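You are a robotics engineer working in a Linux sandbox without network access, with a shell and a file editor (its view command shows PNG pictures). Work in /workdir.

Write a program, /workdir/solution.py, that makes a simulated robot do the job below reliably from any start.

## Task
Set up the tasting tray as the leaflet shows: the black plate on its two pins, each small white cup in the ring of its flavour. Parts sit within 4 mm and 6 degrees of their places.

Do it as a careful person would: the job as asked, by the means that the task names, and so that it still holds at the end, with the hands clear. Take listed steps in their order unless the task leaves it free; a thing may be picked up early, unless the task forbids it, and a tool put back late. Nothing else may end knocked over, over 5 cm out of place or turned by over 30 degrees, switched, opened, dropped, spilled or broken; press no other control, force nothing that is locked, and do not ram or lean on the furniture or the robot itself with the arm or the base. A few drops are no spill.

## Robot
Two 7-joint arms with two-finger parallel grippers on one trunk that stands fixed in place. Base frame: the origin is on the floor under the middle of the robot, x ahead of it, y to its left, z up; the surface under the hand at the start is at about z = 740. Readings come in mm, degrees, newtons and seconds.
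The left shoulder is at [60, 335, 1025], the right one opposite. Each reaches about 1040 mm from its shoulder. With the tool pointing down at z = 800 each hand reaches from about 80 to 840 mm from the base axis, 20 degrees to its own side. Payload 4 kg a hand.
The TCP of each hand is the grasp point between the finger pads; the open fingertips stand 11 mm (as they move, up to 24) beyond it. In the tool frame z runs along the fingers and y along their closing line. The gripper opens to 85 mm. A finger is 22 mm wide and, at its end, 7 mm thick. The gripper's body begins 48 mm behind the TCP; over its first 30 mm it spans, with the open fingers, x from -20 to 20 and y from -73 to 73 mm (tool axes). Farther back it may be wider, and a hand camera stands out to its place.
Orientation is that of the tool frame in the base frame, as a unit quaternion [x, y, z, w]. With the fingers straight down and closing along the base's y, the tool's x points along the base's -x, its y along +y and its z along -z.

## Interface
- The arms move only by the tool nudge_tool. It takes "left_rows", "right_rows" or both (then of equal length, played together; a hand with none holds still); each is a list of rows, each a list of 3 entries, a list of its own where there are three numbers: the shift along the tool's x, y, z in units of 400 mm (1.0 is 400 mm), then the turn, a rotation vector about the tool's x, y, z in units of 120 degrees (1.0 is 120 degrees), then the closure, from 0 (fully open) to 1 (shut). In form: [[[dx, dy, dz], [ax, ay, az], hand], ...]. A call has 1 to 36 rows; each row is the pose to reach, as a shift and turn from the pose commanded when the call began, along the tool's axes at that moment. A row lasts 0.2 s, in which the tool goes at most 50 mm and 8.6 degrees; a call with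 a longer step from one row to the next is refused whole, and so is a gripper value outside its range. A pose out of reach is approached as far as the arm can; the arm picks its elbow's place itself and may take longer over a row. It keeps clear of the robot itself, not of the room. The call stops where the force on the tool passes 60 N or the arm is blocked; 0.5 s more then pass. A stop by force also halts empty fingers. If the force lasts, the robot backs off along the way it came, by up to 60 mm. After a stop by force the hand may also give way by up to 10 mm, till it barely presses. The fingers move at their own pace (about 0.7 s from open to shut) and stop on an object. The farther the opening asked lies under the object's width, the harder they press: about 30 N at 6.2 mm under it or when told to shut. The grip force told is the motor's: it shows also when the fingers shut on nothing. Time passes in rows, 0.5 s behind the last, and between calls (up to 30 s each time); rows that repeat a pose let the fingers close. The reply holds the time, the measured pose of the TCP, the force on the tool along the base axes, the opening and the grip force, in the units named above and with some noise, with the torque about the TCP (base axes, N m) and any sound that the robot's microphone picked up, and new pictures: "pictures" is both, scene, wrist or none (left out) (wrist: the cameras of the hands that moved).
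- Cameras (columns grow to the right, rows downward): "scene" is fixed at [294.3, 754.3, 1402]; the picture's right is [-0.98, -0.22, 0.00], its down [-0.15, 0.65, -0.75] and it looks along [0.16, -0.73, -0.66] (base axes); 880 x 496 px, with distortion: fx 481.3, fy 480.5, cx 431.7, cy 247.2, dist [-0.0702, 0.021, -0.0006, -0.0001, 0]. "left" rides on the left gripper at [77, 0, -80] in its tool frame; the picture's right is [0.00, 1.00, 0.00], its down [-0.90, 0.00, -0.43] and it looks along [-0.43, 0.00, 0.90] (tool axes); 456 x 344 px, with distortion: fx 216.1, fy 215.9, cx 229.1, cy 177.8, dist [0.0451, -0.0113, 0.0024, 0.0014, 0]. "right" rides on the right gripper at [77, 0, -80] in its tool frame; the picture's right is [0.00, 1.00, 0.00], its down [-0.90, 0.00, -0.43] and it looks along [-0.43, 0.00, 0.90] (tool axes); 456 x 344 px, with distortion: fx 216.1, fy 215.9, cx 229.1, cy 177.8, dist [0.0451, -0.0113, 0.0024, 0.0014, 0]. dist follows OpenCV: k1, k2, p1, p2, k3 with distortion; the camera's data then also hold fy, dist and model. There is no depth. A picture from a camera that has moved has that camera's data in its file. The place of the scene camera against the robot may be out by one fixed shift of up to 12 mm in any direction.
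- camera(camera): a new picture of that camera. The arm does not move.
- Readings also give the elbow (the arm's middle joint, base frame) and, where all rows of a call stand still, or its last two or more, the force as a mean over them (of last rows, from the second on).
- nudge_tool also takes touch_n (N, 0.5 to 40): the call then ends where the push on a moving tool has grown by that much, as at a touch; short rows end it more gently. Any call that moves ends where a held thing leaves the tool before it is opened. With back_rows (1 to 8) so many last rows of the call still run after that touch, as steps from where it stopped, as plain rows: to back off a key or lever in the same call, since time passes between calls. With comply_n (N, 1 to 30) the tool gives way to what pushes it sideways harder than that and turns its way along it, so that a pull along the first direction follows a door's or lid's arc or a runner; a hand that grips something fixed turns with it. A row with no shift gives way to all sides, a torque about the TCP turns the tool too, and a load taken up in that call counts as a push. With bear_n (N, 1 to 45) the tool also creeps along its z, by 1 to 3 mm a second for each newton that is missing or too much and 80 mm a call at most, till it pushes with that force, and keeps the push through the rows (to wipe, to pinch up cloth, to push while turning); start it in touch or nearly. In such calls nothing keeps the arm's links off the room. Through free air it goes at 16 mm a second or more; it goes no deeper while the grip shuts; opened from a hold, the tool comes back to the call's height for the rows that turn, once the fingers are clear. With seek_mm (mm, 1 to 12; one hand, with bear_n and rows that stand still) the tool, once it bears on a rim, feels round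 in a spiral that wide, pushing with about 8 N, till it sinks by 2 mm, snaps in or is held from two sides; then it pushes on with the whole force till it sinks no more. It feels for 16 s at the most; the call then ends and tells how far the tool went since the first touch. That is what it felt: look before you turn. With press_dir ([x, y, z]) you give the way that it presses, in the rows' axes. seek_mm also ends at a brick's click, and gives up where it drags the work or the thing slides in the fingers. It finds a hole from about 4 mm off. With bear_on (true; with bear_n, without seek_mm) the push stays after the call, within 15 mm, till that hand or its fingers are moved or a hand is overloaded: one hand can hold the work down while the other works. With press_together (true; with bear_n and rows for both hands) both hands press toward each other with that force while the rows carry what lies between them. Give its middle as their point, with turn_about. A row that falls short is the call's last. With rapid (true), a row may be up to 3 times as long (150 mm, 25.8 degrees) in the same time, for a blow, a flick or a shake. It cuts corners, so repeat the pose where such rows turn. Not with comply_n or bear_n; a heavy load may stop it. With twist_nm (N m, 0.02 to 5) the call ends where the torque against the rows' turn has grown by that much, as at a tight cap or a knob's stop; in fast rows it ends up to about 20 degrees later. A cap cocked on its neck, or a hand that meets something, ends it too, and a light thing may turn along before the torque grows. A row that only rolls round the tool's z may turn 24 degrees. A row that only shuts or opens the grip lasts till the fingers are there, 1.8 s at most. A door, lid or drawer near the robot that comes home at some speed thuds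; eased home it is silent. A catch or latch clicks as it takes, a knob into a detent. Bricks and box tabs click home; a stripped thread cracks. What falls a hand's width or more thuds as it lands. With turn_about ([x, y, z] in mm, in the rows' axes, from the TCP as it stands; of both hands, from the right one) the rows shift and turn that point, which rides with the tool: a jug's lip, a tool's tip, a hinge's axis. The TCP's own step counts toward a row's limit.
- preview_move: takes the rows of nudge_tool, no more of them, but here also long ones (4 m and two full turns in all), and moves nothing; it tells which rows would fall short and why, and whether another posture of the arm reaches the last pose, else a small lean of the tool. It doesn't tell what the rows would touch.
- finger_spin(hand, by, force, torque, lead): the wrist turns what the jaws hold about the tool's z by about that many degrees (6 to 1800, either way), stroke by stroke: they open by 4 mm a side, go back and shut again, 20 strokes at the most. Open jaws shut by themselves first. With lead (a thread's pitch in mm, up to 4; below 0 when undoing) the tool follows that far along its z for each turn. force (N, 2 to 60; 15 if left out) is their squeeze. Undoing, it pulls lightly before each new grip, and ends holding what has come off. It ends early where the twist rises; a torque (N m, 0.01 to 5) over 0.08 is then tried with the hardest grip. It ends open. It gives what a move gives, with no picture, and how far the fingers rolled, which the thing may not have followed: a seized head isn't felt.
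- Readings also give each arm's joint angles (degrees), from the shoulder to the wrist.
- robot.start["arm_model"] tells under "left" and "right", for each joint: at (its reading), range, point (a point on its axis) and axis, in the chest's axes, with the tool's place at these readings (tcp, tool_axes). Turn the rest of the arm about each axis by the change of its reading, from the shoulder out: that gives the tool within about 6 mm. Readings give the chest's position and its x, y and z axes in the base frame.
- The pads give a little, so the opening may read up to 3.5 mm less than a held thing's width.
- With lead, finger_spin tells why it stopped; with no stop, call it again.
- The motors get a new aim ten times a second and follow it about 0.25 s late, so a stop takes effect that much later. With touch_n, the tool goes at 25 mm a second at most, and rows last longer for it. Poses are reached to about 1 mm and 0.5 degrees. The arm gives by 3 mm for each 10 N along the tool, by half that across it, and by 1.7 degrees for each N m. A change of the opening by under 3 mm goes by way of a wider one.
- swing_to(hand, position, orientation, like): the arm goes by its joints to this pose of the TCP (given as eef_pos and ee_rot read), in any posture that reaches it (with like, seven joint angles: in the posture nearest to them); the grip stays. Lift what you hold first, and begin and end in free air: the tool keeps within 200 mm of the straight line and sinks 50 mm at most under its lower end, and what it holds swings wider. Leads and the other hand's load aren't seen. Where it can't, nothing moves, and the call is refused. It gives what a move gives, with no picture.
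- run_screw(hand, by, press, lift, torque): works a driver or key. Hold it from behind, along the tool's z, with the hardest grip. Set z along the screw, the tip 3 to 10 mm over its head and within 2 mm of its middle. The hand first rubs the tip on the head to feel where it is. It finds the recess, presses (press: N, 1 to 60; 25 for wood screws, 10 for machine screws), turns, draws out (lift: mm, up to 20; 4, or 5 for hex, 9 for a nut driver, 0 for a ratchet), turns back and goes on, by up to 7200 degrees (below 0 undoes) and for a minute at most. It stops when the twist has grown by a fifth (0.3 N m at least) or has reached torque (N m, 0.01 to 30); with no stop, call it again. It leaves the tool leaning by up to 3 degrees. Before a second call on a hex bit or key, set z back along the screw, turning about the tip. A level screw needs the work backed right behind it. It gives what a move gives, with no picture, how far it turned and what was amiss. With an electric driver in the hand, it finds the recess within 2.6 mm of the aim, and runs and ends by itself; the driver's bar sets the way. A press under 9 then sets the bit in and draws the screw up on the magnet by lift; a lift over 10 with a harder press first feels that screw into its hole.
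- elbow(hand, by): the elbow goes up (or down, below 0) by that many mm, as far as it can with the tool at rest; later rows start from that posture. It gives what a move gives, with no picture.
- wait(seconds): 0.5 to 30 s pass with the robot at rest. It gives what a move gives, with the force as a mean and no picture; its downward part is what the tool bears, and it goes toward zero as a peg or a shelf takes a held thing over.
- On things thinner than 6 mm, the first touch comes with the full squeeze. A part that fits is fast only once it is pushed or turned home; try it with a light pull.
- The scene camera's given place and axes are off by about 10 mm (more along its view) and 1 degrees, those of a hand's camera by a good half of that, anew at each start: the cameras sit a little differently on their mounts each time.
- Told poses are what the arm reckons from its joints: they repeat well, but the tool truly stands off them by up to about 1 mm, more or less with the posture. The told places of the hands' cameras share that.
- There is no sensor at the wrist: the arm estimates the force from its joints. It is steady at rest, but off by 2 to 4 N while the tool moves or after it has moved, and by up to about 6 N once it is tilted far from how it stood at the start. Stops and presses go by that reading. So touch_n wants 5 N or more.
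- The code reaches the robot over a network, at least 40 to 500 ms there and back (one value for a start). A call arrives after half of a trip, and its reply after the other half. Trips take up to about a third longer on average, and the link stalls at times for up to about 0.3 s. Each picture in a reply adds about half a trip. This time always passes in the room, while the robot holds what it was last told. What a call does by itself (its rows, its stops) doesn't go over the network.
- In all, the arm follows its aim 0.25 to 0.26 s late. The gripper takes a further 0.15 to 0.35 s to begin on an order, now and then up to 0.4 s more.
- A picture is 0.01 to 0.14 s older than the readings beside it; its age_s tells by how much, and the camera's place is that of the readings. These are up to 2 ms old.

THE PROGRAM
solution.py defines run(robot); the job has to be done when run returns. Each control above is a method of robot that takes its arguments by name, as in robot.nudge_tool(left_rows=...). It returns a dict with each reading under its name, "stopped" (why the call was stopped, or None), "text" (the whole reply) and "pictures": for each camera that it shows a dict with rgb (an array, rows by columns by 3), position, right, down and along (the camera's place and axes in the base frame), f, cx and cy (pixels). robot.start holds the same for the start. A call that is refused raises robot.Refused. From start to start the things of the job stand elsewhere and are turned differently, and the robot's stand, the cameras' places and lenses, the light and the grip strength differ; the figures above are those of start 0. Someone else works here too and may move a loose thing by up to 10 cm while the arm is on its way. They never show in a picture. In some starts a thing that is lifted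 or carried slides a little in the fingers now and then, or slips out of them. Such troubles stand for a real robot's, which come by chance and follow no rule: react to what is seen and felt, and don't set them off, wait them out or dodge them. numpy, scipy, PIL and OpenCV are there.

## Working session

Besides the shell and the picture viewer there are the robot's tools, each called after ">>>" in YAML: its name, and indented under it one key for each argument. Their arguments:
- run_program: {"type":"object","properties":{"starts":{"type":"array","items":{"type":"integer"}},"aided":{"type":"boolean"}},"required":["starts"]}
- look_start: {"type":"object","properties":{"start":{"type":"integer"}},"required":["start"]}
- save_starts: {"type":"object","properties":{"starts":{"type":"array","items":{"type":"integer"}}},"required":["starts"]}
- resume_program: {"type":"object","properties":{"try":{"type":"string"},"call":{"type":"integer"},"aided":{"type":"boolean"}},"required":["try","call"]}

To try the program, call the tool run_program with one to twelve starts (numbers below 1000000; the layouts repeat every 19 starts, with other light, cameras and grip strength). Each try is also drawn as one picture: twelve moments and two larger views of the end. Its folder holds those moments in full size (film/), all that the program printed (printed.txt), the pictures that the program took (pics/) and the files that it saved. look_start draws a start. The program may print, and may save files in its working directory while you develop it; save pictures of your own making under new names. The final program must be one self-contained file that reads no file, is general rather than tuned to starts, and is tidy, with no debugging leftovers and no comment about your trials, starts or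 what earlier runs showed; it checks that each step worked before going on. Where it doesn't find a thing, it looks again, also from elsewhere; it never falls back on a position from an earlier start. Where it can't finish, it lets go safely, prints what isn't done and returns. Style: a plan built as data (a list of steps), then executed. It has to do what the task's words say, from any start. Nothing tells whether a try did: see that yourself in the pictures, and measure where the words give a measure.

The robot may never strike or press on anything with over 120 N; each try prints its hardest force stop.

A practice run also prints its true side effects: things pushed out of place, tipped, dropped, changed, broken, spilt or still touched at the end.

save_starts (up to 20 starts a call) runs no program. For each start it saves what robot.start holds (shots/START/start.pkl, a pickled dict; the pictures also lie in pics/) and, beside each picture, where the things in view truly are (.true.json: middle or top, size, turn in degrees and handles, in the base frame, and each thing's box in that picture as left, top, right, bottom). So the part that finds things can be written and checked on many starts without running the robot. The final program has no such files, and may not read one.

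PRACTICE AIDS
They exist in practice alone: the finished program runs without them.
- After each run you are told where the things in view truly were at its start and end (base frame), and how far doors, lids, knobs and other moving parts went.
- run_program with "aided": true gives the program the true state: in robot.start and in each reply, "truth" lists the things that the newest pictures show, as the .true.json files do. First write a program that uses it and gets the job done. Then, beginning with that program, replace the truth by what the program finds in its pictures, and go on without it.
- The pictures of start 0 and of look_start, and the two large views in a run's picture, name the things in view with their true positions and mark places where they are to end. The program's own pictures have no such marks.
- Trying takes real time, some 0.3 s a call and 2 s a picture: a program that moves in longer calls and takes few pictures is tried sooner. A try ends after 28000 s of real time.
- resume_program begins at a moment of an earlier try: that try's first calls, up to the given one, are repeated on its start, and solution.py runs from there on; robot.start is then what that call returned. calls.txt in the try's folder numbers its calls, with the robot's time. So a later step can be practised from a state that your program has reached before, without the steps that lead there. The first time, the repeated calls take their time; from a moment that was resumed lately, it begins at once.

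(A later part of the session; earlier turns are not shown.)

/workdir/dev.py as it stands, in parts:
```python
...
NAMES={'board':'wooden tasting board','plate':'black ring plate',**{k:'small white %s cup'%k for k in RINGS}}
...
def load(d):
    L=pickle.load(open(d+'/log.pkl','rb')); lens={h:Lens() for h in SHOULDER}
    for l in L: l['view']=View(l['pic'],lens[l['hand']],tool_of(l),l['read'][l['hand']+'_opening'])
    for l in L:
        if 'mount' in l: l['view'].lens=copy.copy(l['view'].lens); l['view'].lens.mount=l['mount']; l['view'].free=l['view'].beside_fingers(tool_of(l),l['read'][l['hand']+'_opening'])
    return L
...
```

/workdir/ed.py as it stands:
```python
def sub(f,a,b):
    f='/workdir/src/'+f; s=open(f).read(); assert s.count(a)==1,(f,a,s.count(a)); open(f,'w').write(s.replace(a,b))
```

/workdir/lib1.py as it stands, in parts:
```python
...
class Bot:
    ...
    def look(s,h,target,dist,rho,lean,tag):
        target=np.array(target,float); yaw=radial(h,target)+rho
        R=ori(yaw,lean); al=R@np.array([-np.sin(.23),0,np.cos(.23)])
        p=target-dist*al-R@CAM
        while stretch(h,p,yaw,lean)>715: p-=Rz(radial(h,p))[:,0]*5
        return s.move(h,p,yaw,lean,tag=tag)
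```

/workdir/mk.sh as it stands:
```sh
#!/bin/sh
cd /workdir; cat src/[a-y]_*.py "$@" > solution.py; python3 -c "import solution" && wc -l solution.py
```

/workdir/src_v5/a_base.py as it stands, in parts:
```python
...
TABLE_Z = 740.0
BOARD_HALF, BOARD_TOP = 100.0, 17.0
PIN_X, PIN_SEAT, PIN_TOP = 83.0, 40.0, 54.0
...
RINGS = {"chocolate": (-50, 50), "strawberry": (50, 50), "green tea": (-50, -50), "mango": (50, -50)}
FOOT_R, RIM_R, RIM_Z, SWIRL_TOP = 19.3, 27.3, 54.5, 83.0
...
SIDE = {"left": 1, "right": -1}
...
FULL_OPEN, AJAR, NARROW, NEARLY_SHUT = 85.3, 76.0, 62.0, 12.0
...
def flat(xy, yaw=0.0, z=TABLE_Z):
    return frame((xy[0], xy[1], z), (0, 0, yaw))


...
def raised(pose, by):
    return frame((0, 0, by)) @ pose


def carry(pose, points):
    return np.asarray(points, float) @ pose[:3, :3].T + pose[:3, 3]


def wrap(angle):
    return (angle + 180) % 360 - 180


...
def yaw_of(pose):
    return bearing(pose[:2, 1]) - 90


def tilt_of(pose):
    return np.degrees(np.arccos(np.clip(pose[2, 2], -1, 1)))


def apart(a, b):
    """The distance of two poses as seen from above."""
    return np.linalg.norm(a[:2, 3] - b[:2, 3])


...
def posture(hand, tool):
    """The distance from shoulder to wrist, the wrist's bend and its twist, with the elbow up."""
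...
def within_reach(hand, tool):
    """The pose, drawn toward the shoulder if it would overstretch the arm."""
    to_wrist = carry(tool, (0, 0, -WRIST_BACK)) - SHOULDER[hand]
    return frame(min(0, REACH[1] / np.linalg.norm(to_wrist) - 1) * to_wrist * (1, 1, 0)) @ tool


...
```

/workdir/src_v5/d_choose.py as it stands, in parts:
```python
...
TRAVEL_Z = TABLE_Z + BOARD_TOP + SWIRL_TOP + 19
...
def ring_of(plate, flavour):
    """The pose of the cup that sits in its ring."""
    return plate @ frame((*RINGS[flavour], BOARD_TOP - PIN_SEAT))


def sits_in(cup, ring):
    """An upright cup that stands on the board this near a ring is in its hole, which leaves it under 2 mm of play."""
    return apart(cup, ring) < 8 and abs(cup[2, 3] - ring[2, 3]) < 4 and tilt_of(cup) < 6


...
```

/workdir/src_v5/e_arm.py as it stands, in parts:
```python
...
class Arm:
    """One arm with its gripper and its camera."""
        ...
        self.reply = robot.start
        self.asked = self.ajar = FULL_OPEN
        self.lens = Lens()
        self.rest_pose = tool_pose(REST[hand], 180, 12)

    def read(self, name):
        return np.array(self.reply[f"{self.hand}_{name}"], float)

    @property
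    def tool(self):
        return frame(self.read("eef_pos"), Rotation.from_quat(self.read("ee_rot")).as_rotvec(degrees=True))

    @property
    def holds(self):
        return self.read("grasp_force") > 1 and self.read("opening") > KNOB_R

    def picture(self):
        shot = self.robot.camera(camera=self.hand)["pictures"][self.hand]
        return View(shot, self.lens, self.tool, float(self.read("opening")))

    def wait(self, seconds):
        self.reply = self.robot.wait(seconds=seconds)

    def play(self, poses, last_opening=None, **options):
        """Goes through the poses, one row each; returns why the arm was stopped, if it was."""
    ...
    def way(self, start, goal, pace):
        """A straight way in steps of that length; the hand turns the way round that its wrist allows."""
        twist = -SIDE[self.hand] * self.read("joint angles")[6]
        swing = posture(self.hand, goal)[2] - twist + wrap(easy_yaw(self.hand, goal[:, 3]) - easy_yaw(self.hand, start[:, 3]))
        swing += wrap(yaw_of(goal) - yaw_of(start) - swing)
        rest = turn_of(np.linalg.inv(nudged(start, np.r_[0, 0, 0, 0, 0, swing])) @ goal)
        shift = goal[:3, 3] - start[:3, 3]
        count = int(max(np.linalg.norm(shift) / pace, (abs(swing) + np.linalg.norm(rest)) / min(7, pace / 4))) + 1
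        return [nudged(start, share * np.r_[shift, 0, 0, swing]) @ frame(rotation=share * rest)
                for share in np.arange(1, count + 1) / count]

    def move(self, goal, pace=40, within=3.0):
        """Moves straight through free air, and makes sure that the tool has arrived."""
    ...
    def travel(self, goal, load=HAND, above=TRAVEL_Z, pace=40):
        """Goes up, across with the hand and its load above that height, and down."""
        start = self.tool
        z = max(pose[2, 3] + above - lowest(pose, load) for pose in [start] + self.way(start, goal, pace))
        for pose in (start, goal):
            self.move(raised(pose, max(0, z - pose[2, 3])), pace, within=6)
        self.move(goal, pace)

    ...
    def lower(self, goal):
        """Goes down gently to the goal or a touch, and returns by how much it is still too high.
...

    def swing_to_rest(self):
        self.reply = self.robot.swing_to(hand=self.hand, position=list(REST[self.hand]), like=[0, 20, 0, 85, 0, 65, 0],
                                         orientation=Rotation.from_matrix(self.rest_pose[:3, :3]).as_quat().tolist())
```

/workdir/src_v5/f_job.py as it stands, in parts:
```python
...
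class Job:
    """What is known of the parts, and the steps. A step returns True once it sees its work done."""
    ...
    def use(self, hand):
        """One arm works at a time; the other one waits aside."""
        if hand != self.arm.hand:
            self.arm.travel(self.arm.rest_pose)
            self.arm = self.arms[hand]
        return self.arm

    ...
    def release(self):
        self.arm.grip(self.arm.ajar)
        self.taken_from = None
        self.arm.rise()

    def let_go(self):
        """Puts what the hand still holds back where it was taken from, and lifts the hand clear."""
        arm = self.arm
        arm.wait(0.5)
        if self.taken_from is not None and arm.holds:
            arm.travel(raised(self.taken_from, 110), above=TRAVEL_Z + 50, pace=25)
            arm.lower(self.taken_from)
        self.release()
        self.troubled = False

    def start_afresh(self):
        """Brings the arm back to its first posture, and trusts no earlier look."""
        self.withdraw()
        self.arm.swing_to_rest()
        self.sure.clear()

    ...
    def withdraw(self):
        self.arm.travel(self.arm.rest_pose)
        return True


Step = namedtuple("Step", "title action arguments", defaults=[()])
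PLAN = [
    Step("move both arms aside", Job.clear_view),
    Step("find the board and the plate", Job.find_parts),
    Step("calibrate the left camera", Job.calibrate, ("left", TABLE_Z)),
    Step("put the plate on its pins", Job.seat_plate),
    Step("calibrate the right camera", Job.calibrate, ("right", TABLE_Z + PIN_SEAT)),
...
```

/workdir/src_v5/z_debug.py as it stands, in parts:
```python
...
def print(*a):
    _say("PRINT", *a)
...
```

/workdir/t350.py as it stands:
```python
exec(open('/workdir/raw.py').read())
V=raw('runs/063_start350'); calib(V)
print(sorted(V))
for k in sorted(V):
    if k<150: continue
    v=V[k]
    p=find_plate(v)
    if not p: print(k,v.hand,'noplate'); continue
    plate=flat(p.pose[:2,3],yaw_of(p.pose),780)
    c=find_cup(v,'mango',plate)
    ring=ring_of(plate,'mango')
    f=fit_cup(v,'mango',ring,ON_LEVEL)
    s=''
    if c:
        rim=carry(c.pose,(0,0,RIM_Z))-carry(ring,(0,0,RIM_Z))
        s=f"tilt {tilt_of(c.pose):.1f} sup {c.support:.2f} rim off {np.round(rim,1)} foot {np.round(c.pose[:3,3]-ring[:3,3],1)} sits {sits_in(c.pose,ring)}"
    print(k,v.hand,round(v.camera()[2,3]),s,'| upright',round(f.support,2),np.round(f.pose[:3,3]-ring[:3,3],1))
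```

```bash
cd /workdir && cat src/z_debug.py; cat reg.py | head -40; grep -n "TRAVEL_Z\|HOVER =" src/d_choose.py | head; cat runs/063_start350/printed.txt | cut -c1-140 | uniq -c
```

```text
# ======== practice hooks
import pickle, time as _time, traceback, builtins
np.set_printoptions(precision=1, suppress=True, linewidth=200)
_LOG, _OUT, _J = [], open("out.txt", "w"), {}
_NAMES = {'board': 'wooden tasting board', 'plate': 'black ring plate', **{k: 'small white %s cup' % k for k in RINGS}}
def _say(*a):
    _OUT.write(" ".join(str(x) for x in a) + "\n"); _OUT.flush()
def print(*a):
    _say("PRINT", *a)
def _p(T): return "%s y%.0f t%.1f" % (T[:3, 3], wrap(yaw_of(T)), tilt_of(T))
_calls = [0]
def _picture(self):
    r = self.robot.camera(camera=self.hand); _calls[0] += 1
    shot = r["pictures"][self.hand]
    tag = [f.name for f in traceback.extract_stack()][-3:-1]
    truth = {t['name']: t for t in (r.get('truth') or [])}
    _J['truth'] = truth
    _LOG.append(dict(tag="/".join(tag), hand=self.hand, pic=shot, truth=truth, mount=self.lens.mount, known=dict(_J['job'].known),
                     read={k: v for k, v in self.reply.items() if k not in ('pictures', 'arm_model', 'truth')}))
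    _say(" pic", len(_LOG) - 1, "/".join(tag), self.hand[0], "T%.0f" % self.reply['time'])
    return View(shot, self.lens, self.tool, float(self.read("opening")))
Arm.picture = _picture
def _err(name, pose):
    t = _J.get('truth', {}).get(_NAMES[name])
    if not t: return ""
    h = {'board': 27, 'plate': 21}.get(name, 41)
    return "err %s yaw %.1f truetilt %s" % (carry(pose, (0, 0, h)) - t['centre'], wrap(yaw_of(pose) - t['yaw']) * (name not in RINGS), t.get('tilt'))
def _wrap(owner, name, show):
    old = owner[name] if isinstance(owner, dict) else getattr(owner, name)
    def new(*a, **k):
        r = old(*a, **k)
        s = show(r, *a, **k)
        if s: _say("  ", name, s)
        return r
    owner.__setitem__(name, new) if isinstance(owner, dict) else setattr(owner, name, new)
def _f(r, name): return "%s none" % name if r is None else "%s s%.2f l%d %s %s" % (name[:5], r.support, r.length, _p(r.pose), _err(name, r.pose))
_wrap(globals(), 'find_cup', lambda r, v, n, p: r and _f(r, n))
_wrap(globals(), 'best_push', lambda r, k, n: r and 'stage PUSH %s %s -> %s' % (r.hand, _p(r.start), _p(r.end)))
_wrap(globals(), 'find_plate', lambda r, v: r and _f(r, 'plate'))
_wrap(globals(), 'find_board', lambda r, v: r and _f(r, 'board'))
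_wrap(globals(), 'follow', lambda r, v, n, p: _f(r, n) + (r and " d%.1f" % apart(r.pose, p) or ""))
_wrap(globals(), 'find_held', lambda r, v, n, e, t, o: _f(r, n) + " op%.1f f%.1f" % (o, _J['job'].arm.read('grasp_force')) + (r and " moved %s top %s" % (r.pose[:3, 3] - e[:3, 3], carry(np.linalg.inv(t) @ r.pose, (0, 0, RIM_Z if n in RINGS else KNOB_TOP))) or ""))
_wrap(Job, 'check_seat', lambda r, j, n, v, s: "shift %s yaw %.2f" % (r[:3, 3] - s[:3, 3], wrap(yaw_of(r) - yaw_of(s))))
_wrap(Job, 'measure_board', lambda r, j: _p(r) + _err('board', r))
_wrap(Arm, 'lower', lambda r, a, g: "left %.1f side %.1f %s F%s" % (r, apart(a.tool, g), str(a.reply['stopped'])[:50], a.read('wrist_force')))
_wrap(Arm, 'grip', lambda r, a, o: o < 60 and "ask %.1f is %.1f f%.1f %s" % (o, a.read('opening'), a.read('grasp_force'), a.reply['stopped']))
_give = Job.give
def _g(j, n, held, t):
    _say("TRIP", n, t.hold, t.take.opening, "final" if t.final else "stage", "cost %.1f+%.1f" % (t.take.cost, t.give.cost), _p(t.take.tool), "->", _p(t.give.tool))
    return _give(j, n, held, t)
Job.give = _g
_play = Arm.play
def _pl(a, poses, last=None, **k):
    r = _play(a, poses, last, **k)
    if k.get('touch_n') == 0.5: _say("   dip", len(poses), "%.1f/%.1f" % (a.read('opening'), a.read('grasp_force')), "" if r else "NOSTOP")
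    return r
Arm.play = _pl
_wrap(Arm, 'pinch', lambda r, a, o: "ask %.1f is %.1f f%.1f" % (o, a.read('opening'), a.read('grasp_force')))
_init = Job.__init__
def _i(j, r): _init(j, r); _J['job'] = j
Job.__init__ = _i
_run = run
def run(robot):
    t = _time.process_time()
    try:
        _run(robot)
    except Exception:
        _say(traceback.format_exc()); raise
    finally:
        _say("END cpu %.0f" % (_time.process_time() - t), [a.lens.mount for a in _J['job'].arms.values()])
        pickle.dump(_LOG, open("log.pkl", "wb"))
import sys,time
exec(open('dev.py').read().replace('/workdir/src/',sys.argv[1]+'/'))
import collections
C=collections.Counter(); bad=[]
for d in sys.argv[2:]:
    L=load(d)
    for i,l in enumerate(L):
        if 'locate/look_at' not in l['tag']: continue
        cam=l['view'].camera()
        for k in RINGS:
            t=l['truth'].get(NAMES[k]); f=find_cup(l['view'],k,l['known'].get('plate'))
            central=t and np.linalg.norm(l['view'].project(np.array(t['centre'],float))-(228,110))<70
            kind='tipped' if t and t.get('tilt',0)>10 else 'upright'
            if f:
                ok=t and np.linalg.norm(carry(f.pose,(0,0,41))-t['centre'])<9 and abs(tilt_of(f.pose)-t.get('tilt',0))<15
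                C[kind,'ok' if ok else 'wrong']+=1
                if not ok: bad.append((d[5:],i,k[:4],'%.2f'%f.support,bool(central),t and t.get('tilt')))
            elif central: C[kind,'missed']+=1; bad.append((d[5:],i,k[:4],'miss',t.get('tilt')))
print(dict(C)); print(bad[:24])
28:TRAVEL_Z = TABLE_Z + BOARD_TOP + SWIRL_TOP + 19
29:GRASP_DEPTH, HOVER = 8.0, 60.0
183:        if strain(hand, tool) < np.inf and lowest(tool) > TRAVEL_Z:
      1 put the plate on its pins: the left arm was stopped: stopped in row 8 (left hand): the held thing left the tool; the commanded pose is now t
      1 put the mango cup in its ring: the left arm was stopped: stopped in row 18 (left hand): the held thing left the tool; the commanded pose is 
      3 put the mango cup in its ring: no hand can take it where it is
      1 put the mango cup in its ring: it does not go down into its place
      7 put the mango cup in its ring: the left arm does not reach its aim
      7 take the hands away: the left arm does not reach its aim
      1 Not done: put the mango cup in its ring; check the tray; take the hands away
```

```bash
cd /workdir && sed -n '1,43p;62,187p' src/d_choose.py
```

```text
# ---------------------------------------------------------------- choosing grasps and viewpoints

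def box(*ranges):
    """Points about a centimetre apart that fill a box."""
    return np.array(list(itertools.product(*(np.linspace(low, high, 2 + int(high - low) // 12) for low, high in ranges))))


def hand_points(opening):
    inner = opening / 2
    finger = np.vstack([box((-11, 11), (inner, inner + 10), (-8, 20)), box((-18, 18), (inner, inner + 20), (-30, -8)),
                        box((-20, 20), (inner, inner + 36), (-48, -30))])
    return np.vstack([finger, finger * (1, -1, 1), box((-20, 20), (-74, 74), (-78, -48)),
                      box((-55, 65), (-45, 45), (-170, -85)), box((65, 105), (-22, 22), (-115, -75))])


HANDS = {opening: hand_points(opening) for opening in (AJAR, NARROW, NEARLY_SHUT)}
HAND = HANDS[AJAR]
FINGERTIPS = np.array(list(itertools.product((-11, 11), (-35, 35), [23])))
BODIES = {
    "board": np.vstack([box((-BOARD_HALF, BOARD_HALF), (-BOARD_HALF, BOARD_HALF), (8, BOARD_TOP))]
                       + [circle(SEAT_R, z, 8, post) for post in circle(PIN_X, 0, 4) for z in (25, 35, PIN_SEAT)]
                       + [circle(THICK_R, PIN_TOP, 8, pin) for pin in circle(PIN_X, 0, 2)]),
    "plate": np.vstack([box((-PLATE_HALF, PLATE_HALF), (-PLATE_HALF, PLATE_HALF), (0, PLATE_TOP))]
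                       + [circle(KNOB_R, z, 12) for z in np.linspace(15, KNOB_TOP, 4)]),
    **dict.fromkeys(RINGS, np.vstack([circle(np.interp(z, (0, RIM_Z, SWIRL_TOP), (FOOT_R, RIM_R + 1, 2)), z, 24)
                                      for z in np.linspace(0, SWIRL_TOP, 10)]))}

TRAVEL_Z = TABLE_Z + BOARD_TOP + SWIRL_TOP + 19
GRASP_DEPTH, HOVER = 8.0, 60.0
LEANS, TIPPED_LEANS = (0, -10, 10, 20, 30), (0, 20, 30, 40, 50, 60, 80, 100, 120)

# A way to hold a part: its pose (a cup's y is along the closing line), the tool's, and the opening to come in with.
Grasp = namedtuple("Grasp", "cost part tool opening")
# One trip of a hand with a part, which ends at the part's place or at a free spot on the way.
Trip = namedtuple("Trip", "cost hold take give final")
# A level stroke of the shut fingers, from one pose of the tool to another.
Push = namedtuple("Push", "cost hand start end")


def lowest(tool, points=HAND):
    return carry(tool, points)[:, 2].min()


def clear_of(floor, tool):
    return raised(tool, max(0.0, floor + 2 - lowest(tool, FINGERTIPS)))


def obstacles(known, name):
    return np.vstack([carry(pose, BODIES[other]) for other, pose in known.items() if other != name] + [(0, 0, 2000)])


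def grasps(known, name, pose, leans, hands=tuple(SIDE)):
    """The best grasp of the part in that pose for each hand and lean, and for the plate each yaw."""
    floor = floor_around(known, name, pose)
    others = obstacles(known, name)
    others = cKDTree(others[others[:, 2] > floor + 1])
    best = {}
    grips = [(AJAR, GRASP_DEPTH, 0)] + ([(NARROW, GRASP_DEPTH, 3), (NARROW, -8, 8)] if tilt_of(pose) > 30 else [])
    for lean, yaw, (opening, depth, risk) in itertools.product(leans, range(0, 360, 15), grips):
        turned = pose @ frame(rotation=(0, 0, yaw))
        deep = turned @ tool_pose((0, 0, RIM_Z if name in RINGS else KNOB_TOP), 0, lean) @ frame((0, 0, depth))
        tool, tilt = clear_of(floor, deep), 180 - tilt_of(deep)
        if tilt > 55 or tool[2, 3] - deep[2, 3] > min(12, depth + 11) or lowest(tool, HAND[HAND[:, 2] < -20]) < floor + 12:
            continue
        strains = {hand: strain(hand, tool) + strain(hand, raised(tool, 100)) for hand in hands}
        if min(strains.values()) == np.inf:
            continue
        room = min(40, others.query(carry(tool, HANDS[opening]), distance_upper_bound=40)[0].min())
        cost = risk + (tilt / 15) ** 2 + (lean < 0) + (25 / (room - 5)) ** 2 if room > 7 else np.inf
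        if name == "plate":
            cost += 2 * abs(np.cos(np.radians(yaw)))
        for hand in hands:
            hold = (hand, lean) if name in RINGS else (hand, lean, yaw)
            if cost + strains[hand] < (best[hold].cost if hold in best else np.inf):
                best[hold] = Grasp(cost + strains[hand], turned if name in RINGS else pose, tool, opening)
    return best


def best_trip(takes, gives, final):
    trips = [Trip(takes[hold].cost + gives[hold].cost, hold, takes[hold], gives[hold], final)
             for hold in takes if hold in gives]
    return min(trips, key=lambda trip: trip.cost, default=None)


def free_spots(views, room, near):
    """Places where the pictures show that much bare table all round, the nearest first."""
    bare = np.any([view.from_above(view.coloured("table"), TABLE_Z) > 0.5 for view in views], axis=0)
    bare = ndimage.median_filter(bare, 5)
    cells = np.argwhere(PLAN_CELL * ndimage.distance_transform_edt(bare)[::18, ::18] > room)
    return sorted(PLAN_FROM + 18 * PLAN_CELL * cells, key=lambda spot: np.linalg.norm(spot - near))


def trip_by_way(known, name, takes, gives, spots):
    """A trip to a free spot from which the part is easier to bring to its place."""
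    leans, hands = {hold[1] for hold in takes}, {hold[0] for hold in takes}
    trips = []
    for spot, yaw in itertools.product(spots, [0] if name in RINGS else range(0, 360, 90)):
        trip = best_trip(takes, grasps(known, name, flat(spot, yaw), leans, hands), False)
        if trip:
            onward = best_trip(grasps(known, name, flat(spot, yaw), LEANS), gives, True)
            trips.append((trip.cost + (onward.cost if onward else 50) + apart(trip.take.part, trip.give.part) / 200, trip))
    if not trips and tilt_of(known[name]) > 45:
        for spot, heading in itertools.product(spots[:8], range(0, 360, 45)):
            lying = grasps(known, name, tipped((*spot, TABLE_Z + LYING_Z), heading, LYING_TILT), TIPPED_LEANS)
            trip = best_trip(takes, lying, False)
            if trip:
                trips.append((trip.cost + min([50] + [grasp.cost for hold, grasp in lying.items() if hold[1] <= 50]), trip))
    if not trips:
        raise Trouble("no hand can take it where it is")
    return min(trips, key=lambda pair: pair[0])[1]


def best_push(known, name):
    """A short push on its foot or wall that brings a tipped cup out from among other things."""
    pose, shut = known[name], HANDS[NEARLY_SHUT]
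    body, floor = carry(pose, BODIES[name]), floor_around(known, name, pose)
    others = obstacles(known, name)
    cup, others = cKDTree(body), cKDTree(others[others[:, 2] > floor + 1])
    pushes = []
    stances = [(0, 0), (0, -20), (180, 0), (180, 20)]
    for heading, height, (facing, lean) in itertools.product(range(0, 360, 15), (0, 15, 30), stances):
        way = flat((0, 0), heading)[:3, 0]
        start = clear_of(floor + 3, tool_pose((*carry(pose, (0, 0, height))[:2], floor), heading + facing, lean))
        while cup.query(carry(start, shut))[0].min() < 9:
            start = frame(-4 * way) @ start
        stroke = [frame(length * way) @ start for length in (0, 25, 50, 70)]
        if way @ pose[:3, 2] < -0.4 or min(others.query(carry(tool, shut))[0].min() for tool in stroke) < 6:
            continue
        room = others.query(body + 50 * way)[0]
        gain = room.min() + room.mean() / 4 + height / 6 - abs(lean) / 10
        if room.min() > 8:
            pushes += [Push(strain(hand, raised(start, HOVER)) + strain(hand, raised(stroke[-1], 100)) - gain,
                            hand, start, stroke[-1]) for hand in SIDE]
    return min((push for push in pushes if push.cost < np.inf), key=lambda push: push.cost, default=None)


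def out_from_under(known, name):
    """The shift that draws a cup on the table out from under the plate's edge."""
    if floor_around(known, name, known[name]) > TABLE_Z:
        return np.eye(4)
    body = carry(np.linalg.inv(known["plate"]) @ known[name], BODIES[name])[:, :2]
    away = body.mean(axis=0) / np.abs(body.mean(axis=0)).max()
    return frame(max(0, PLATE_HALF + 10 - np.abs(body).max(axis=1).min()) * known["plate"][:3, :2] @ away)


def carrying_height(known, name, trip):
    """The height that the part's foot has to keep on the trip, to pass over all that stands near its way."""
    way = np.linspace(trip.take.part[:2, 3], trip.give.part[:2, 3], 40)
    others = obstacles(known, name)
    near = cKDTree(way).query(others[:, :2])[0] < (70 if name in RINGS else 170)
    return 10 + max([TABLE_Z + SWIRL_TOP, *others[near, 2]])


def short_of(tool, name):
    """The tool drawn back so far that its camera sees past the held part what was under it."""
    lean = np.degrees(np.arcsin(tool[2, 0]))
    return frame(-(1.5 * lean + 25 * (name == "plate")) * np.r_[tool[:2, 0], 0]) @ tool


def vantage(hand, target, twist=0):
    """A tool pose from which the hand's camera sees the target, from as straight above as the arm allows."""
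    for slant, distance in itertools.product((0, 10, -10, 20, -20, 30, 40), (235, 270, 305, 340)):
        tool = (flat(target, easy_yaw(hand, target), target[2]) @ frame(rotation=(0, slant, 0)) @ frame((0, 0, distance))
                @ tool_pose((0, 0, 0), twist, 12) @ frame(-CAMERA_AT))
        if strain(hand, tool) < np.inf and lowest(tool) > TRAVEL_Z:
            return tool
    raise Trouble(f"the {hand} camera cannot get near enough")
```

```bash
cd /workdir && cat > exp/probe.py <<'E'

def run(robot):
    a = Arm(robot, "left")
    np.set_printoptions(precision=1, suppress=True)
    print(a.read("joint angles"), a.tool[:3, 3], yaw_of(a.tool), tilt_of(a.tool), posture("left", a.tool), a.read("elbow"), a.read("opening"), a.read("grasp_force"))
    print(robot.start["text"][:300])
E
./mk.sh exp/probe.py
```

```text
1175 solution.py
```

>>> resume_program:
  try: "063_start350"
  call: 356

```text
start 350: the program ran to its end; ended at 772 s after 0 calls; force stops 0; side effects: taste mango broken; picture: runs/069_start350/film.png
truly, at the start (base frame, mm): wooden tasting board middle [581.0, 225.0, 767.0], turned 108.0 degrees; black ring plate middle [569.0, 506.0, 761.0], turned 129.0 degrees; small white chocolate cup middle [448.0, 40.0, 779.0], turned 135.0 degrees; small white strawberry cup middle [395.0, 261.0, 780.0], turned -124.0 degrees; small white green tea cup middle [595.0, -16.0, 781.0], turned 107.0 degrees; small white mango cup middle [425.0, -80.0, 782.0], turned 69.0 degrees; leaflet middle [855.0, 235.0, 873.0], turned -93.0 degrees
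truly, at the end (base frame, mm): wooden tasting board middle [581.0, 225.0, 767.0], turned 108.0 degrees; black ring plate middle [581.0, 225.0, 801.0], turned 108.0 degrees; small white chocolate cup middle [549.0, 162.0, 795.0], turned -148.0 degrees; small white strawberry cup middle [518.0, 256.0, 796.0], turned 168.0 degrees; small white green tea cup middle [644.0, 192.0, 797.0], turned 136.0 degrees; small white mango cup middle [614.0, 291.0, 798.0], turned 109.0 degrees; leaflet middle [855.0, 235.0, 873.0], turned -93.0 degrees; black draw lever middle [554.0, -710.0, 812.0], turned -90.0 degrees; steel draw valve middle [490.0, -710.0, 770.0], turned -90.0 degrees; cream draw lever middle [554.0, -770.0, 812.0], turned -90.0 degrees; steel draw valve middle [490.0, -770.0, 770.0], turned -90.0 degrees; green drying board middle [490.0, -770.0, 750.0], turned -90.0 degrees; brown draw lever middle [554.0, -830.0, 812.0], turned -90.0 degrees
[  9.6  42.2  24.3  71.5 147.9 -76.8 -73.4] [613.9 274.8 926.2] -267.6770123338336 164.02411769252254 (np.float64(602.1472534944941), np.float64(72.02083020953008), np.float64(-95.28988632183675)) [ 342.2  288.2 1335. ] 49.3 0.0
time: 771.5
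left_eef_pos: [613.9, 274.8, 926.2]
left_ee_rot: [0.717, -0.683, 0.078, 0.115]
left_wrist_force: [-1.7, 0.1, -1.6]
left_ft_torque: [-0.07, -0.25, 0.05]
left_opening: 49.3
left_grasp_force: 0.0
left_joint angles: [9.6, 42.2, 24.3, 71.5, 147.9, -76.8, -73.4]
left_elbow: [342.2, 288.2, 1335
```

```bash
cd /workdir && ls -d runs/*/log.pkl | wc -l; cat > flips.py <<'E'
import pickle,glob,numpy as np
n=0
for f in sorted(glob.glob('runs/0[3-6]*/log.pkl')):
    try: L=pickle.load(open(f,'rb'))
    except Exception as e: continue
    n+=1
    fl=[(i,l['hand'],np.round(l['read'][l['hand']+'_joint angles'])) for i,l in enumerate(L) if l['read'][l['hand']+'_joint angles'][5]<5]
    if fl: print(f,len(L),len(fl),fl[0],L[fl[0][0]]['tag'], np.round(L[fl[0][0]-1]['read'][L[fl[0][0]-1]['hand']+'_joint angles']))
print(n)
E
python3 flips.py; grep -n "swing_to" runs/063_start350/calls.txt
```

```text
104
runs/040_start12/log.pkl 120 2 (99, 'right', array([ -20.,   51.,  -50.,  123.,   -7.,   -0., -107.])) bring_toward/take [ -5.  41. -53.  56.  39.  86. -36.]
35
1:1 10.6 s swing_to
2:2 17.3 s swing_to
287:287 614.3 s swing_to
```

```bash
cd /workdir && sed -n 138,166p runs/063_start350/calls.txt | tr '\n' ';'
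```

```text
138 282.9 s camera;139 287.2 s nudge_tool;140 287.4 s camera;141 289.0 s nudge_tool;142 290.1 s nudge_tool;143 292.8 s wait;144 295.3 s nudge_tool;145 295.5 s camera;146 300.8 s nudge_tool;147 302.0 s wait;148 303.3 s nudge_tool;149 306.4 s nudge_tool;150 306.6 s camera;151 312.7 s nudge_tool;152 312.9 s camera;153 319.9 s nudge_tool;154 320.1 s camera;155 328.3 s nudge_tool;156 330.8 s nudge_tool;157 331.0 s camera;158 333.5 s nudge_tool;159 333.6 s camera;160 339.8 s nudge_tool;161 342.9 s nudge_tool;162 343.1 s camera;163 354.0 s nudge_tool;164 355.1 s nudge_tool;165 355.3 s camera;166 356.6 s nudge_tool;
```

>>> resume_program:
  try: "063_start350"
  call: 146

```text
start 350: the program ran to its end; ended at 301 s after 0 calls; force stops 0; side effects: taste mango is still touched; picture: runs/070_start350/film.png
truly, at the start (base frame, mm): wooden tasting board middle [581.0, 225.0, 767.0], turned 108.0 degrees; black ring plate middle [569.0, 506.0, 761.0], turned 129.0 degrees; small white chocolate cup middle [448.0, 40.0, 779.0], turned 135.0 degrees; small white strawberry cup middle [395.0, 261.0, 780.0], turned -124.0 degrees; small white green tea cup middle [595.0, -16.0, 781.0], turned 107.0 degrees; small white mango cup middle [425.0, -80.0, 782.0], turned 69.0 degrees; leaflet middle [855.0, 235.0, 873.0], turned -93.0 degrees
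truly, at the end (base frame, mm): wooden tasting board middle [581.0, 225.0, 767.0], turned 108.0 degrees; black ring plate middle [581.0, 224.0, 801.0], turned 108.0 degrees; small white chocolate cup middle [549.0, 162.0, 795.0], turned -148.0 degrees; small white strawberry cup middle [518.0, 256.0, 796.0], turned 168.0 degrees; small white green tea cup middle [644.0, 192.0, 797.0], turned 136.0 degrees; small white mango cup middle [614.0, 287.0, 890.0], turned 138.0 degrees; leaflet middle [855.0, 235.0, 873.0], turned -93.0 degrees; black draw lever middle [554.0, -710.0, 812.0], turned -90.0 degrees; steel draw valve middle [490.0, -710.0, 770.0], turned -90.0 degrees; cream draw lever middle [554.0, -770.0, 812.0], turned -90.0 degrees; steel draw valve middle [490.0, -770.0, 770.0], turned -90.0 degrees; green drying board middle [490.0, -770.0, 750.0], turned -90.0 degrees; brown draw lever middle [554.0, -830.0, 812.0], turned -90.0 degrees
[  0.6  40.6  -7.1  75.2   5.3  64.4 -23.6] [613.7 286.5 900.6] -164.71199396827618 179.74373643952106 (np.float64(585.5157166588292), np.float64(64.29623599204996), np.float64(20.551909697660058)) [ 333.2  332.2 1345. ] 51.1 9.8
time: 300.4
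left_eef_pos: [613.7, 286.5, 900.6]
left_ee_rot: [0.991, 0.133, 0.001, -0.002]
left_wrist_force: [-0.1, 0.1, -1.3]
left_ft_torque: [-0.06, -0.01, 0.0]
left_opening: 51.1
left_grasp_force: 9.8
left_joint angles: [0.6, 40.6, -7.1, 75.2, 5.3, 64.4, -23.6]
left_elbow: [333.2, 332.2, 1345.0]
```

>>> resume_program:
  try: "063_start350"
  call: 147

```text
start 350: the program ran to its end; ended at 302 s after 0 calls; force stops 0; side effects: taste mango is still touched; picture: runs/071_start350/film.png
truly, at the start (base frame, mm): wooden tasting board middle [581.0, 225.0, 767.0], turned 108.0 degrees; black ring plate middle [569.0, 506.0, 761.0], turned 129.0 degrees; small white chocolate cup middle [448.0, 40.0, 779.0], turned 135.0 degrees; small white strawberry cup middle [395.0, 261.0, 780.0], turned -124.0 degrees; small white green tea cup middle [595.0, -16.0, 781.0], turned 107.0 degrees; small white mango cup middle [425.0, -80.0, 782.0], turned 69.0 degrees; leaflet middle [855.0, 235.0, 873.0], turned -93.0 degrees
truly, at the end (base frame, mm): wooden tasting board middle [581.0, 225.0, 767.0], turned 108.0 degrees; black ring plate middle [581.0, 224.0, 801.0], turned 108.0 degrees; small white chocolate cup middle [549.0, 162.0, 795.0], turned -148.0 degrees; small white strawberry cup middle [518.0, 256.0, 796.0], turned 168.0 degrees; small white green tea cup middle [644.0, 192.0, 797.0], turned 136.0 degrees; small white mango cup middle [614.0, 287.0, 891.0], turned 141.0 degrees; leaflet middle [855.0, 235.0, 873.0], turned -93.0 degrees; black draw lever middle [554.0, -710.0, 812.0], turned -90.0 degrees; steel draw valve middle [490.0, -710.0, 770.0], turned -90.0 degrees; cream draw lever middle [554.0, -770.0, 812.0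], turned -90.0 degrees; steel draw valve middle [490.0, -770.0, 770.0], turned -90.0 degrees; green drying board middle [490.0, -770.0, 750.0], turned -90.0 degrees; brown draw lever middle [554.0, -830.0, 812.0], turned -90.0 degrees
[  0.6  40.6  -7.1  75.2   5.3  64.4 -23.6] [613.8 286.5 900.9] -164.71199396827618 179.74373643952106 (np.float64(585.7050988525581), np.float64(64.35153941900715), np.float64(20.550688741680194)) [ 332.9  331.9 1344.9] 51.5 10.1
time: 301.6
left_eef_pos: [613.8, 286.5, 900.9]
left_ee_rot: [0.991, 0.133, 0.001, -0.002]
left_wrist_force: [-0.4, 0.1, -1.8]
left_mean force: [-0.27, 0.05, -1.75]
left_ft_torque: [0.03, -0.11, 0.01]
left_opening: 51.5
left_grasp_force: 10.1
left_joint angles: [0.6, 40.6, -7.1, 75.2, 5.3, 64.4, -23
```

```bash
cd /workdir && cat > p6.py <<'E'
exec(open('/workdir/ed.py').read())
sub('d_choose.py','''    """An upright cup that stands on the board this near a ring is in its hole, which leaves it under 2 mm of play."""
    return apart(cup, ring) < 8 and abs(cup[2, 3] - ring[2, 3]) < 4 and tilt_of(cup) < 6
''','''    """A cup with its rim this low and this near the ring's middle stands in the hole, which leaves it under 2 mm of play."""
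    off = carry(np.linalg.inv(ring) @ cup, (0, 0, RIM_Z)) - (0, 0, RIM_Z)
    return np.hypot(*off[:2]) < 7 and -6 < off[2] < 4 and tilt_of(cup) < 30
''')
sub('e_arm.py','''    def picture(self):
''','''    @property
    def flipped(self):
        """Whether the wrist has bent over to its other side, where it is half a turn nearer to its limit."""
        return self.read("joint angles")[5] < 0

    def picture(self):
''')
sub('e_arm.py','''        twist = -SIDE[self.hand] * self.read("joint angles")[6]
''','''        twist = wrap(180 * self.flipped - SIDE[self.hand] * self.read("joint angles")[6])
''')
sub('e_arm.py','''    def swing_to_rest(self):
''','''    def swing_to_rest(self):
        """Brings the arm back to its first posture, high over the table."""
        if self.tool[2, 3] < SWING_Z:
            self.move(within_reach(self.hand, raised(self.tool, SWING_Z - self.tool[2, 3])), within=15)
''')
sub('d_choose.py','''TRAVEL_Z = TABLE_Z + BOARD_TOP + SWIRL_TOP + 19
''','''TRAVEL_Z = TABLE_Z + BOARD_TOP + SWIRL_TOP + 19
SWING_Z = TRAVEL_Z + 150
''')
sub('f_job.py','''        if hand != self.arm.hand:
            self.arm.travel(self.arm.rest_pose)
''','''        if self.arm.flipped:
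            self.arm.swing_to_rest()
        if hand != self.arm.hand:
            self.arm.travel(self.arm.rest_pose)
''')
sub('f_job.py','''        """Puts what the hand still holds back where it was taken from, and lifts the hand clear."""
        arm = self.arm
        arm.wait(0.5)
        if self.taken_from is not None and arm.holds:
            arm.travel(raised(self.taken_from, 110), above=TRAVEL_Z + 50, pace=25)
            arm.lower(self.taken_from)
        self.release()
''','''        """Sets down what the hand still holds, if it can where it was taken from, and lifts the hand clear."""
        arm, back = self.arm, self.taken_from
        arm.wait(0.5)
        if back is not None and arm.holds:
            try:
                arm.travel(raised(back, 110), above=TRAVEL_Z + 50, pace=25)
            except Trouble:
                back = raised(arm.tool, back[2, 3] - arm.tool[2, 3])
            if arm.holds:
                arm.lower(back)
        self.release()
''')
sub('f_job.py','''        """Brings the arm back to its first posture, and trusts no earlier look."""
        self.withdraw()
''','''        """Trusts neither the arm's posture nor any earlier look."""
''')
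E
python3 p6.py && ./mk.sh && python3 t350.py | grep "sits" | awk '{print $1,$3,$5,$0 ~ /sits True/}' | tr '\n' ';'
cat > wedge.py <<'E'
exec(open('/workdir/dev.py').read())
seen=set()
for f in sorted(glob.glob('runs/0[1-6]*/log.pkl')):
    try: L=pickle.load(open(f,'rb'))
    except Exception: continue
    for i,l in enumerate(L):
        T=l.get('truth') or {}
        if 'locate' not in l.get('tag','') or not isinstance(T,dict): continue
        p=T.get(NAMES['plate'])
        for k in RINGS:
            t=T.get(NAMES[k])
            if p and t and t.get('tilt',0)>3 and t['centre'][2]>790:
                ring=ring_of(flat(p['centre'],p['yaw'],780),k)
                d=np.array(t['centre'])-ring[:3,3]
                if np.hypot(*d[:2])<40 and (f,k,round(t['tilt'])) not in seen:
                    seen.add((f,k,round(t['tilt']))); print(f,i,k,t['tilt'],np.round(d,1))
E
echo; python3 wedge.py
```

```text
1184 solution.py
183 1180 38.8 0;186 1182 0.0 1;195 998 21.6 1;198 962 0.0 1;202 902 0.0 1;220 1000 20.3 1;223 961 0.0 1;227 900 0.0 1;245 1000 21.2 1;247 1182 0.0 1;250 1180 53.4 0;261 1017 11.8 1;264 971 51.1 0;267 910 0.0 1;273 996 10.2 0;285 999 19.1 1;289 959 6.5 1;293 898 0.0 1;317 999 20.2 1;319 1181 0.0 1;321 1181 39.1 0;332 1001 11.3 1;334 1023 10.8 0;337 1181 0.0 1;339 1181 38.5 0;348 1000 11.9 1;351 1004 30.0 0;354 964 5.7 1;357 904 0.0 1;372 935 0.0 0;378 999 20.4 1;381 985 24.7 1;398 958 23.5 0;
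runs/040_start1/log.pkl 66 mango 54 [13.4 12.2 52. ]
runs/040_start6/log.pkl 96 mango 45 [ 0.7 16.2 52. ]
runs/047_start193/log.pkl 42 strawberry 60 [16.5  3.  51. ]
runs/047_start200/log.pkl 36 strawberry 53 [16.4 -2.1 51. ]
runs/047_start200/log.pkl 48 strawberry 68 [15.4 -2.1 51. ]
runs/057_start193/log.pkl 10 strawberry 60 [16.5  3.  51. ]
```

```bash
cd /workdir && cat > p7.py <<'E'
exec(open('/workdir/ed.py').read())
sub('d_choose.py','''< 7 and -6 < off[2] < 4 and tilt_of(cup) < 30''','''< 8 and -10 < off[2] < 4''')
E
python3 p7.py; cat > exp/res2.py <<'E'

PLAN[2]=Step("calibrate the left camera", Job.calibrate, ("left", TABLE_Z+PIN_SEAT))
_init2 = Job.__init__
def _i2(j, r):
    _init2(j, r); j.arm = j.arms["left"]; j.arm.asked = 49.0; j.arm.ajar = AJAR
    j.taken_from = j.arm.tool
    print("joints", j.arm.read("joint angles"))
    j.arm.move(raised(j.arm.tool, 100), 15)
    print("joints", j.arm.read("joint angles"), j.arm.holds)
    j.arm.lower(j.taken_from)
    j.let_go()
    print("joints", j.arm.read("joint angles"))
    j.use("left")
    print("joints", j.arm.read("joint angles"))
Job.__init__ = _i2
E
./mk.sh exp/res2.py
```

```text
1199 solution.py
```

>>> resume_program:
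  try: "063_start350"
  call: 355

```text
start 350: the program ran to its end; ended at 1333 s after 194 calls; force stops 0; side effects: taste mango broken; picture: runs/072_start350/film.png
truly, at the start (base frame, mm): wooden tasting board middle [581.0, 225.0, 767.0], turned 108.0 degrees; black ring plate middle [569.0, 506.0, 761.0], turned 129.0 degrees; small white chocolate cup middle [448.0, 40.0, 779.0], turned 135.0 degrees; small white strawberry cup middle [395.0, 261.0, 780.0], turned -124.0 degrees; small white green tea cup middle [595.0, -16.0, 781.0], turned 107.0 degrees; small white mango cup middle [425.0, -80.0, 782.0], turned 69.0 degrees; leaflet middle [855.0, 235.0, 873.0], turned -93.0 degrees
truly, at the end (base frame, mm): wooden tasting board middle [581.0, 225.0, 767.0], turned 108.0 degrees; black ring plate middle [581.0, 225.0, 801.0], turned 108.0 degrees; small white chocolate cup middle [549.0, 162.0, 795.0], turned -148.0 degrees; small white strawberry cup middle [518.0, 256.0, 796.0], turned 168.0 degrees; small white green tea cup middle [644.0, 192.0, 797.0], turned 136.0 degrees; small white mango cup middle [612.0, 291.0, 798.0], turned 100.0 degrees; black draw lever middle [554.0, -710.0, 812.0], turned -90.0 degrees; steel draw valve middle [490.0, -710.0, 770.0], turned -90.0 degrees; cream draw lever middle [554.0, -770.0, 812.0], turned -90.0 degrees; steel draw valve middle [490.0, -770.0, 770.0], turned -90.0 degrees; green drying board middle [490.0, -770.0, 750.0], turned -90.0 degrees; brown draw lever middle [554.0, -830.0, 812.0], turned -90.0 degrees
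joints [ 12.5  49.3  28.2  79.2 139.  -64.9 -64.2]
joints [ 13.3  42.9  31.4  72.1 142.7 -77.4 -70.2] False
joints [ 14.1  45.8  31.6  76.3 140.3 -71.5 -66.8]
joints [-46.3  21.2  -1.2  75.1  -8.3  75.4  46.7]
find the board and the plate: not found: plate
find the board and the plate: not found: plate
find the board and the plate: not found: plate
find the board and the plate: not found: plate
find the board and the plate: not found: plate
find the board and the plate: not found: plate
find the board and the plate: not found: plate
Not done: find the board and the plate; calibrate the left camera; put the plate on its pins; calibrate the right camera; put the chocolate cup in its ring; put the strawberry cup in its ring; put the green tea cup in its ring; put the mango cup in its ring; check the tray
```

```bash
cd /workdir && ./mk.sh && rm -rf src_v6 && cp -r src src_v6 && cp solution.py clean_v6.py
```

```text
1184 solution.py
```

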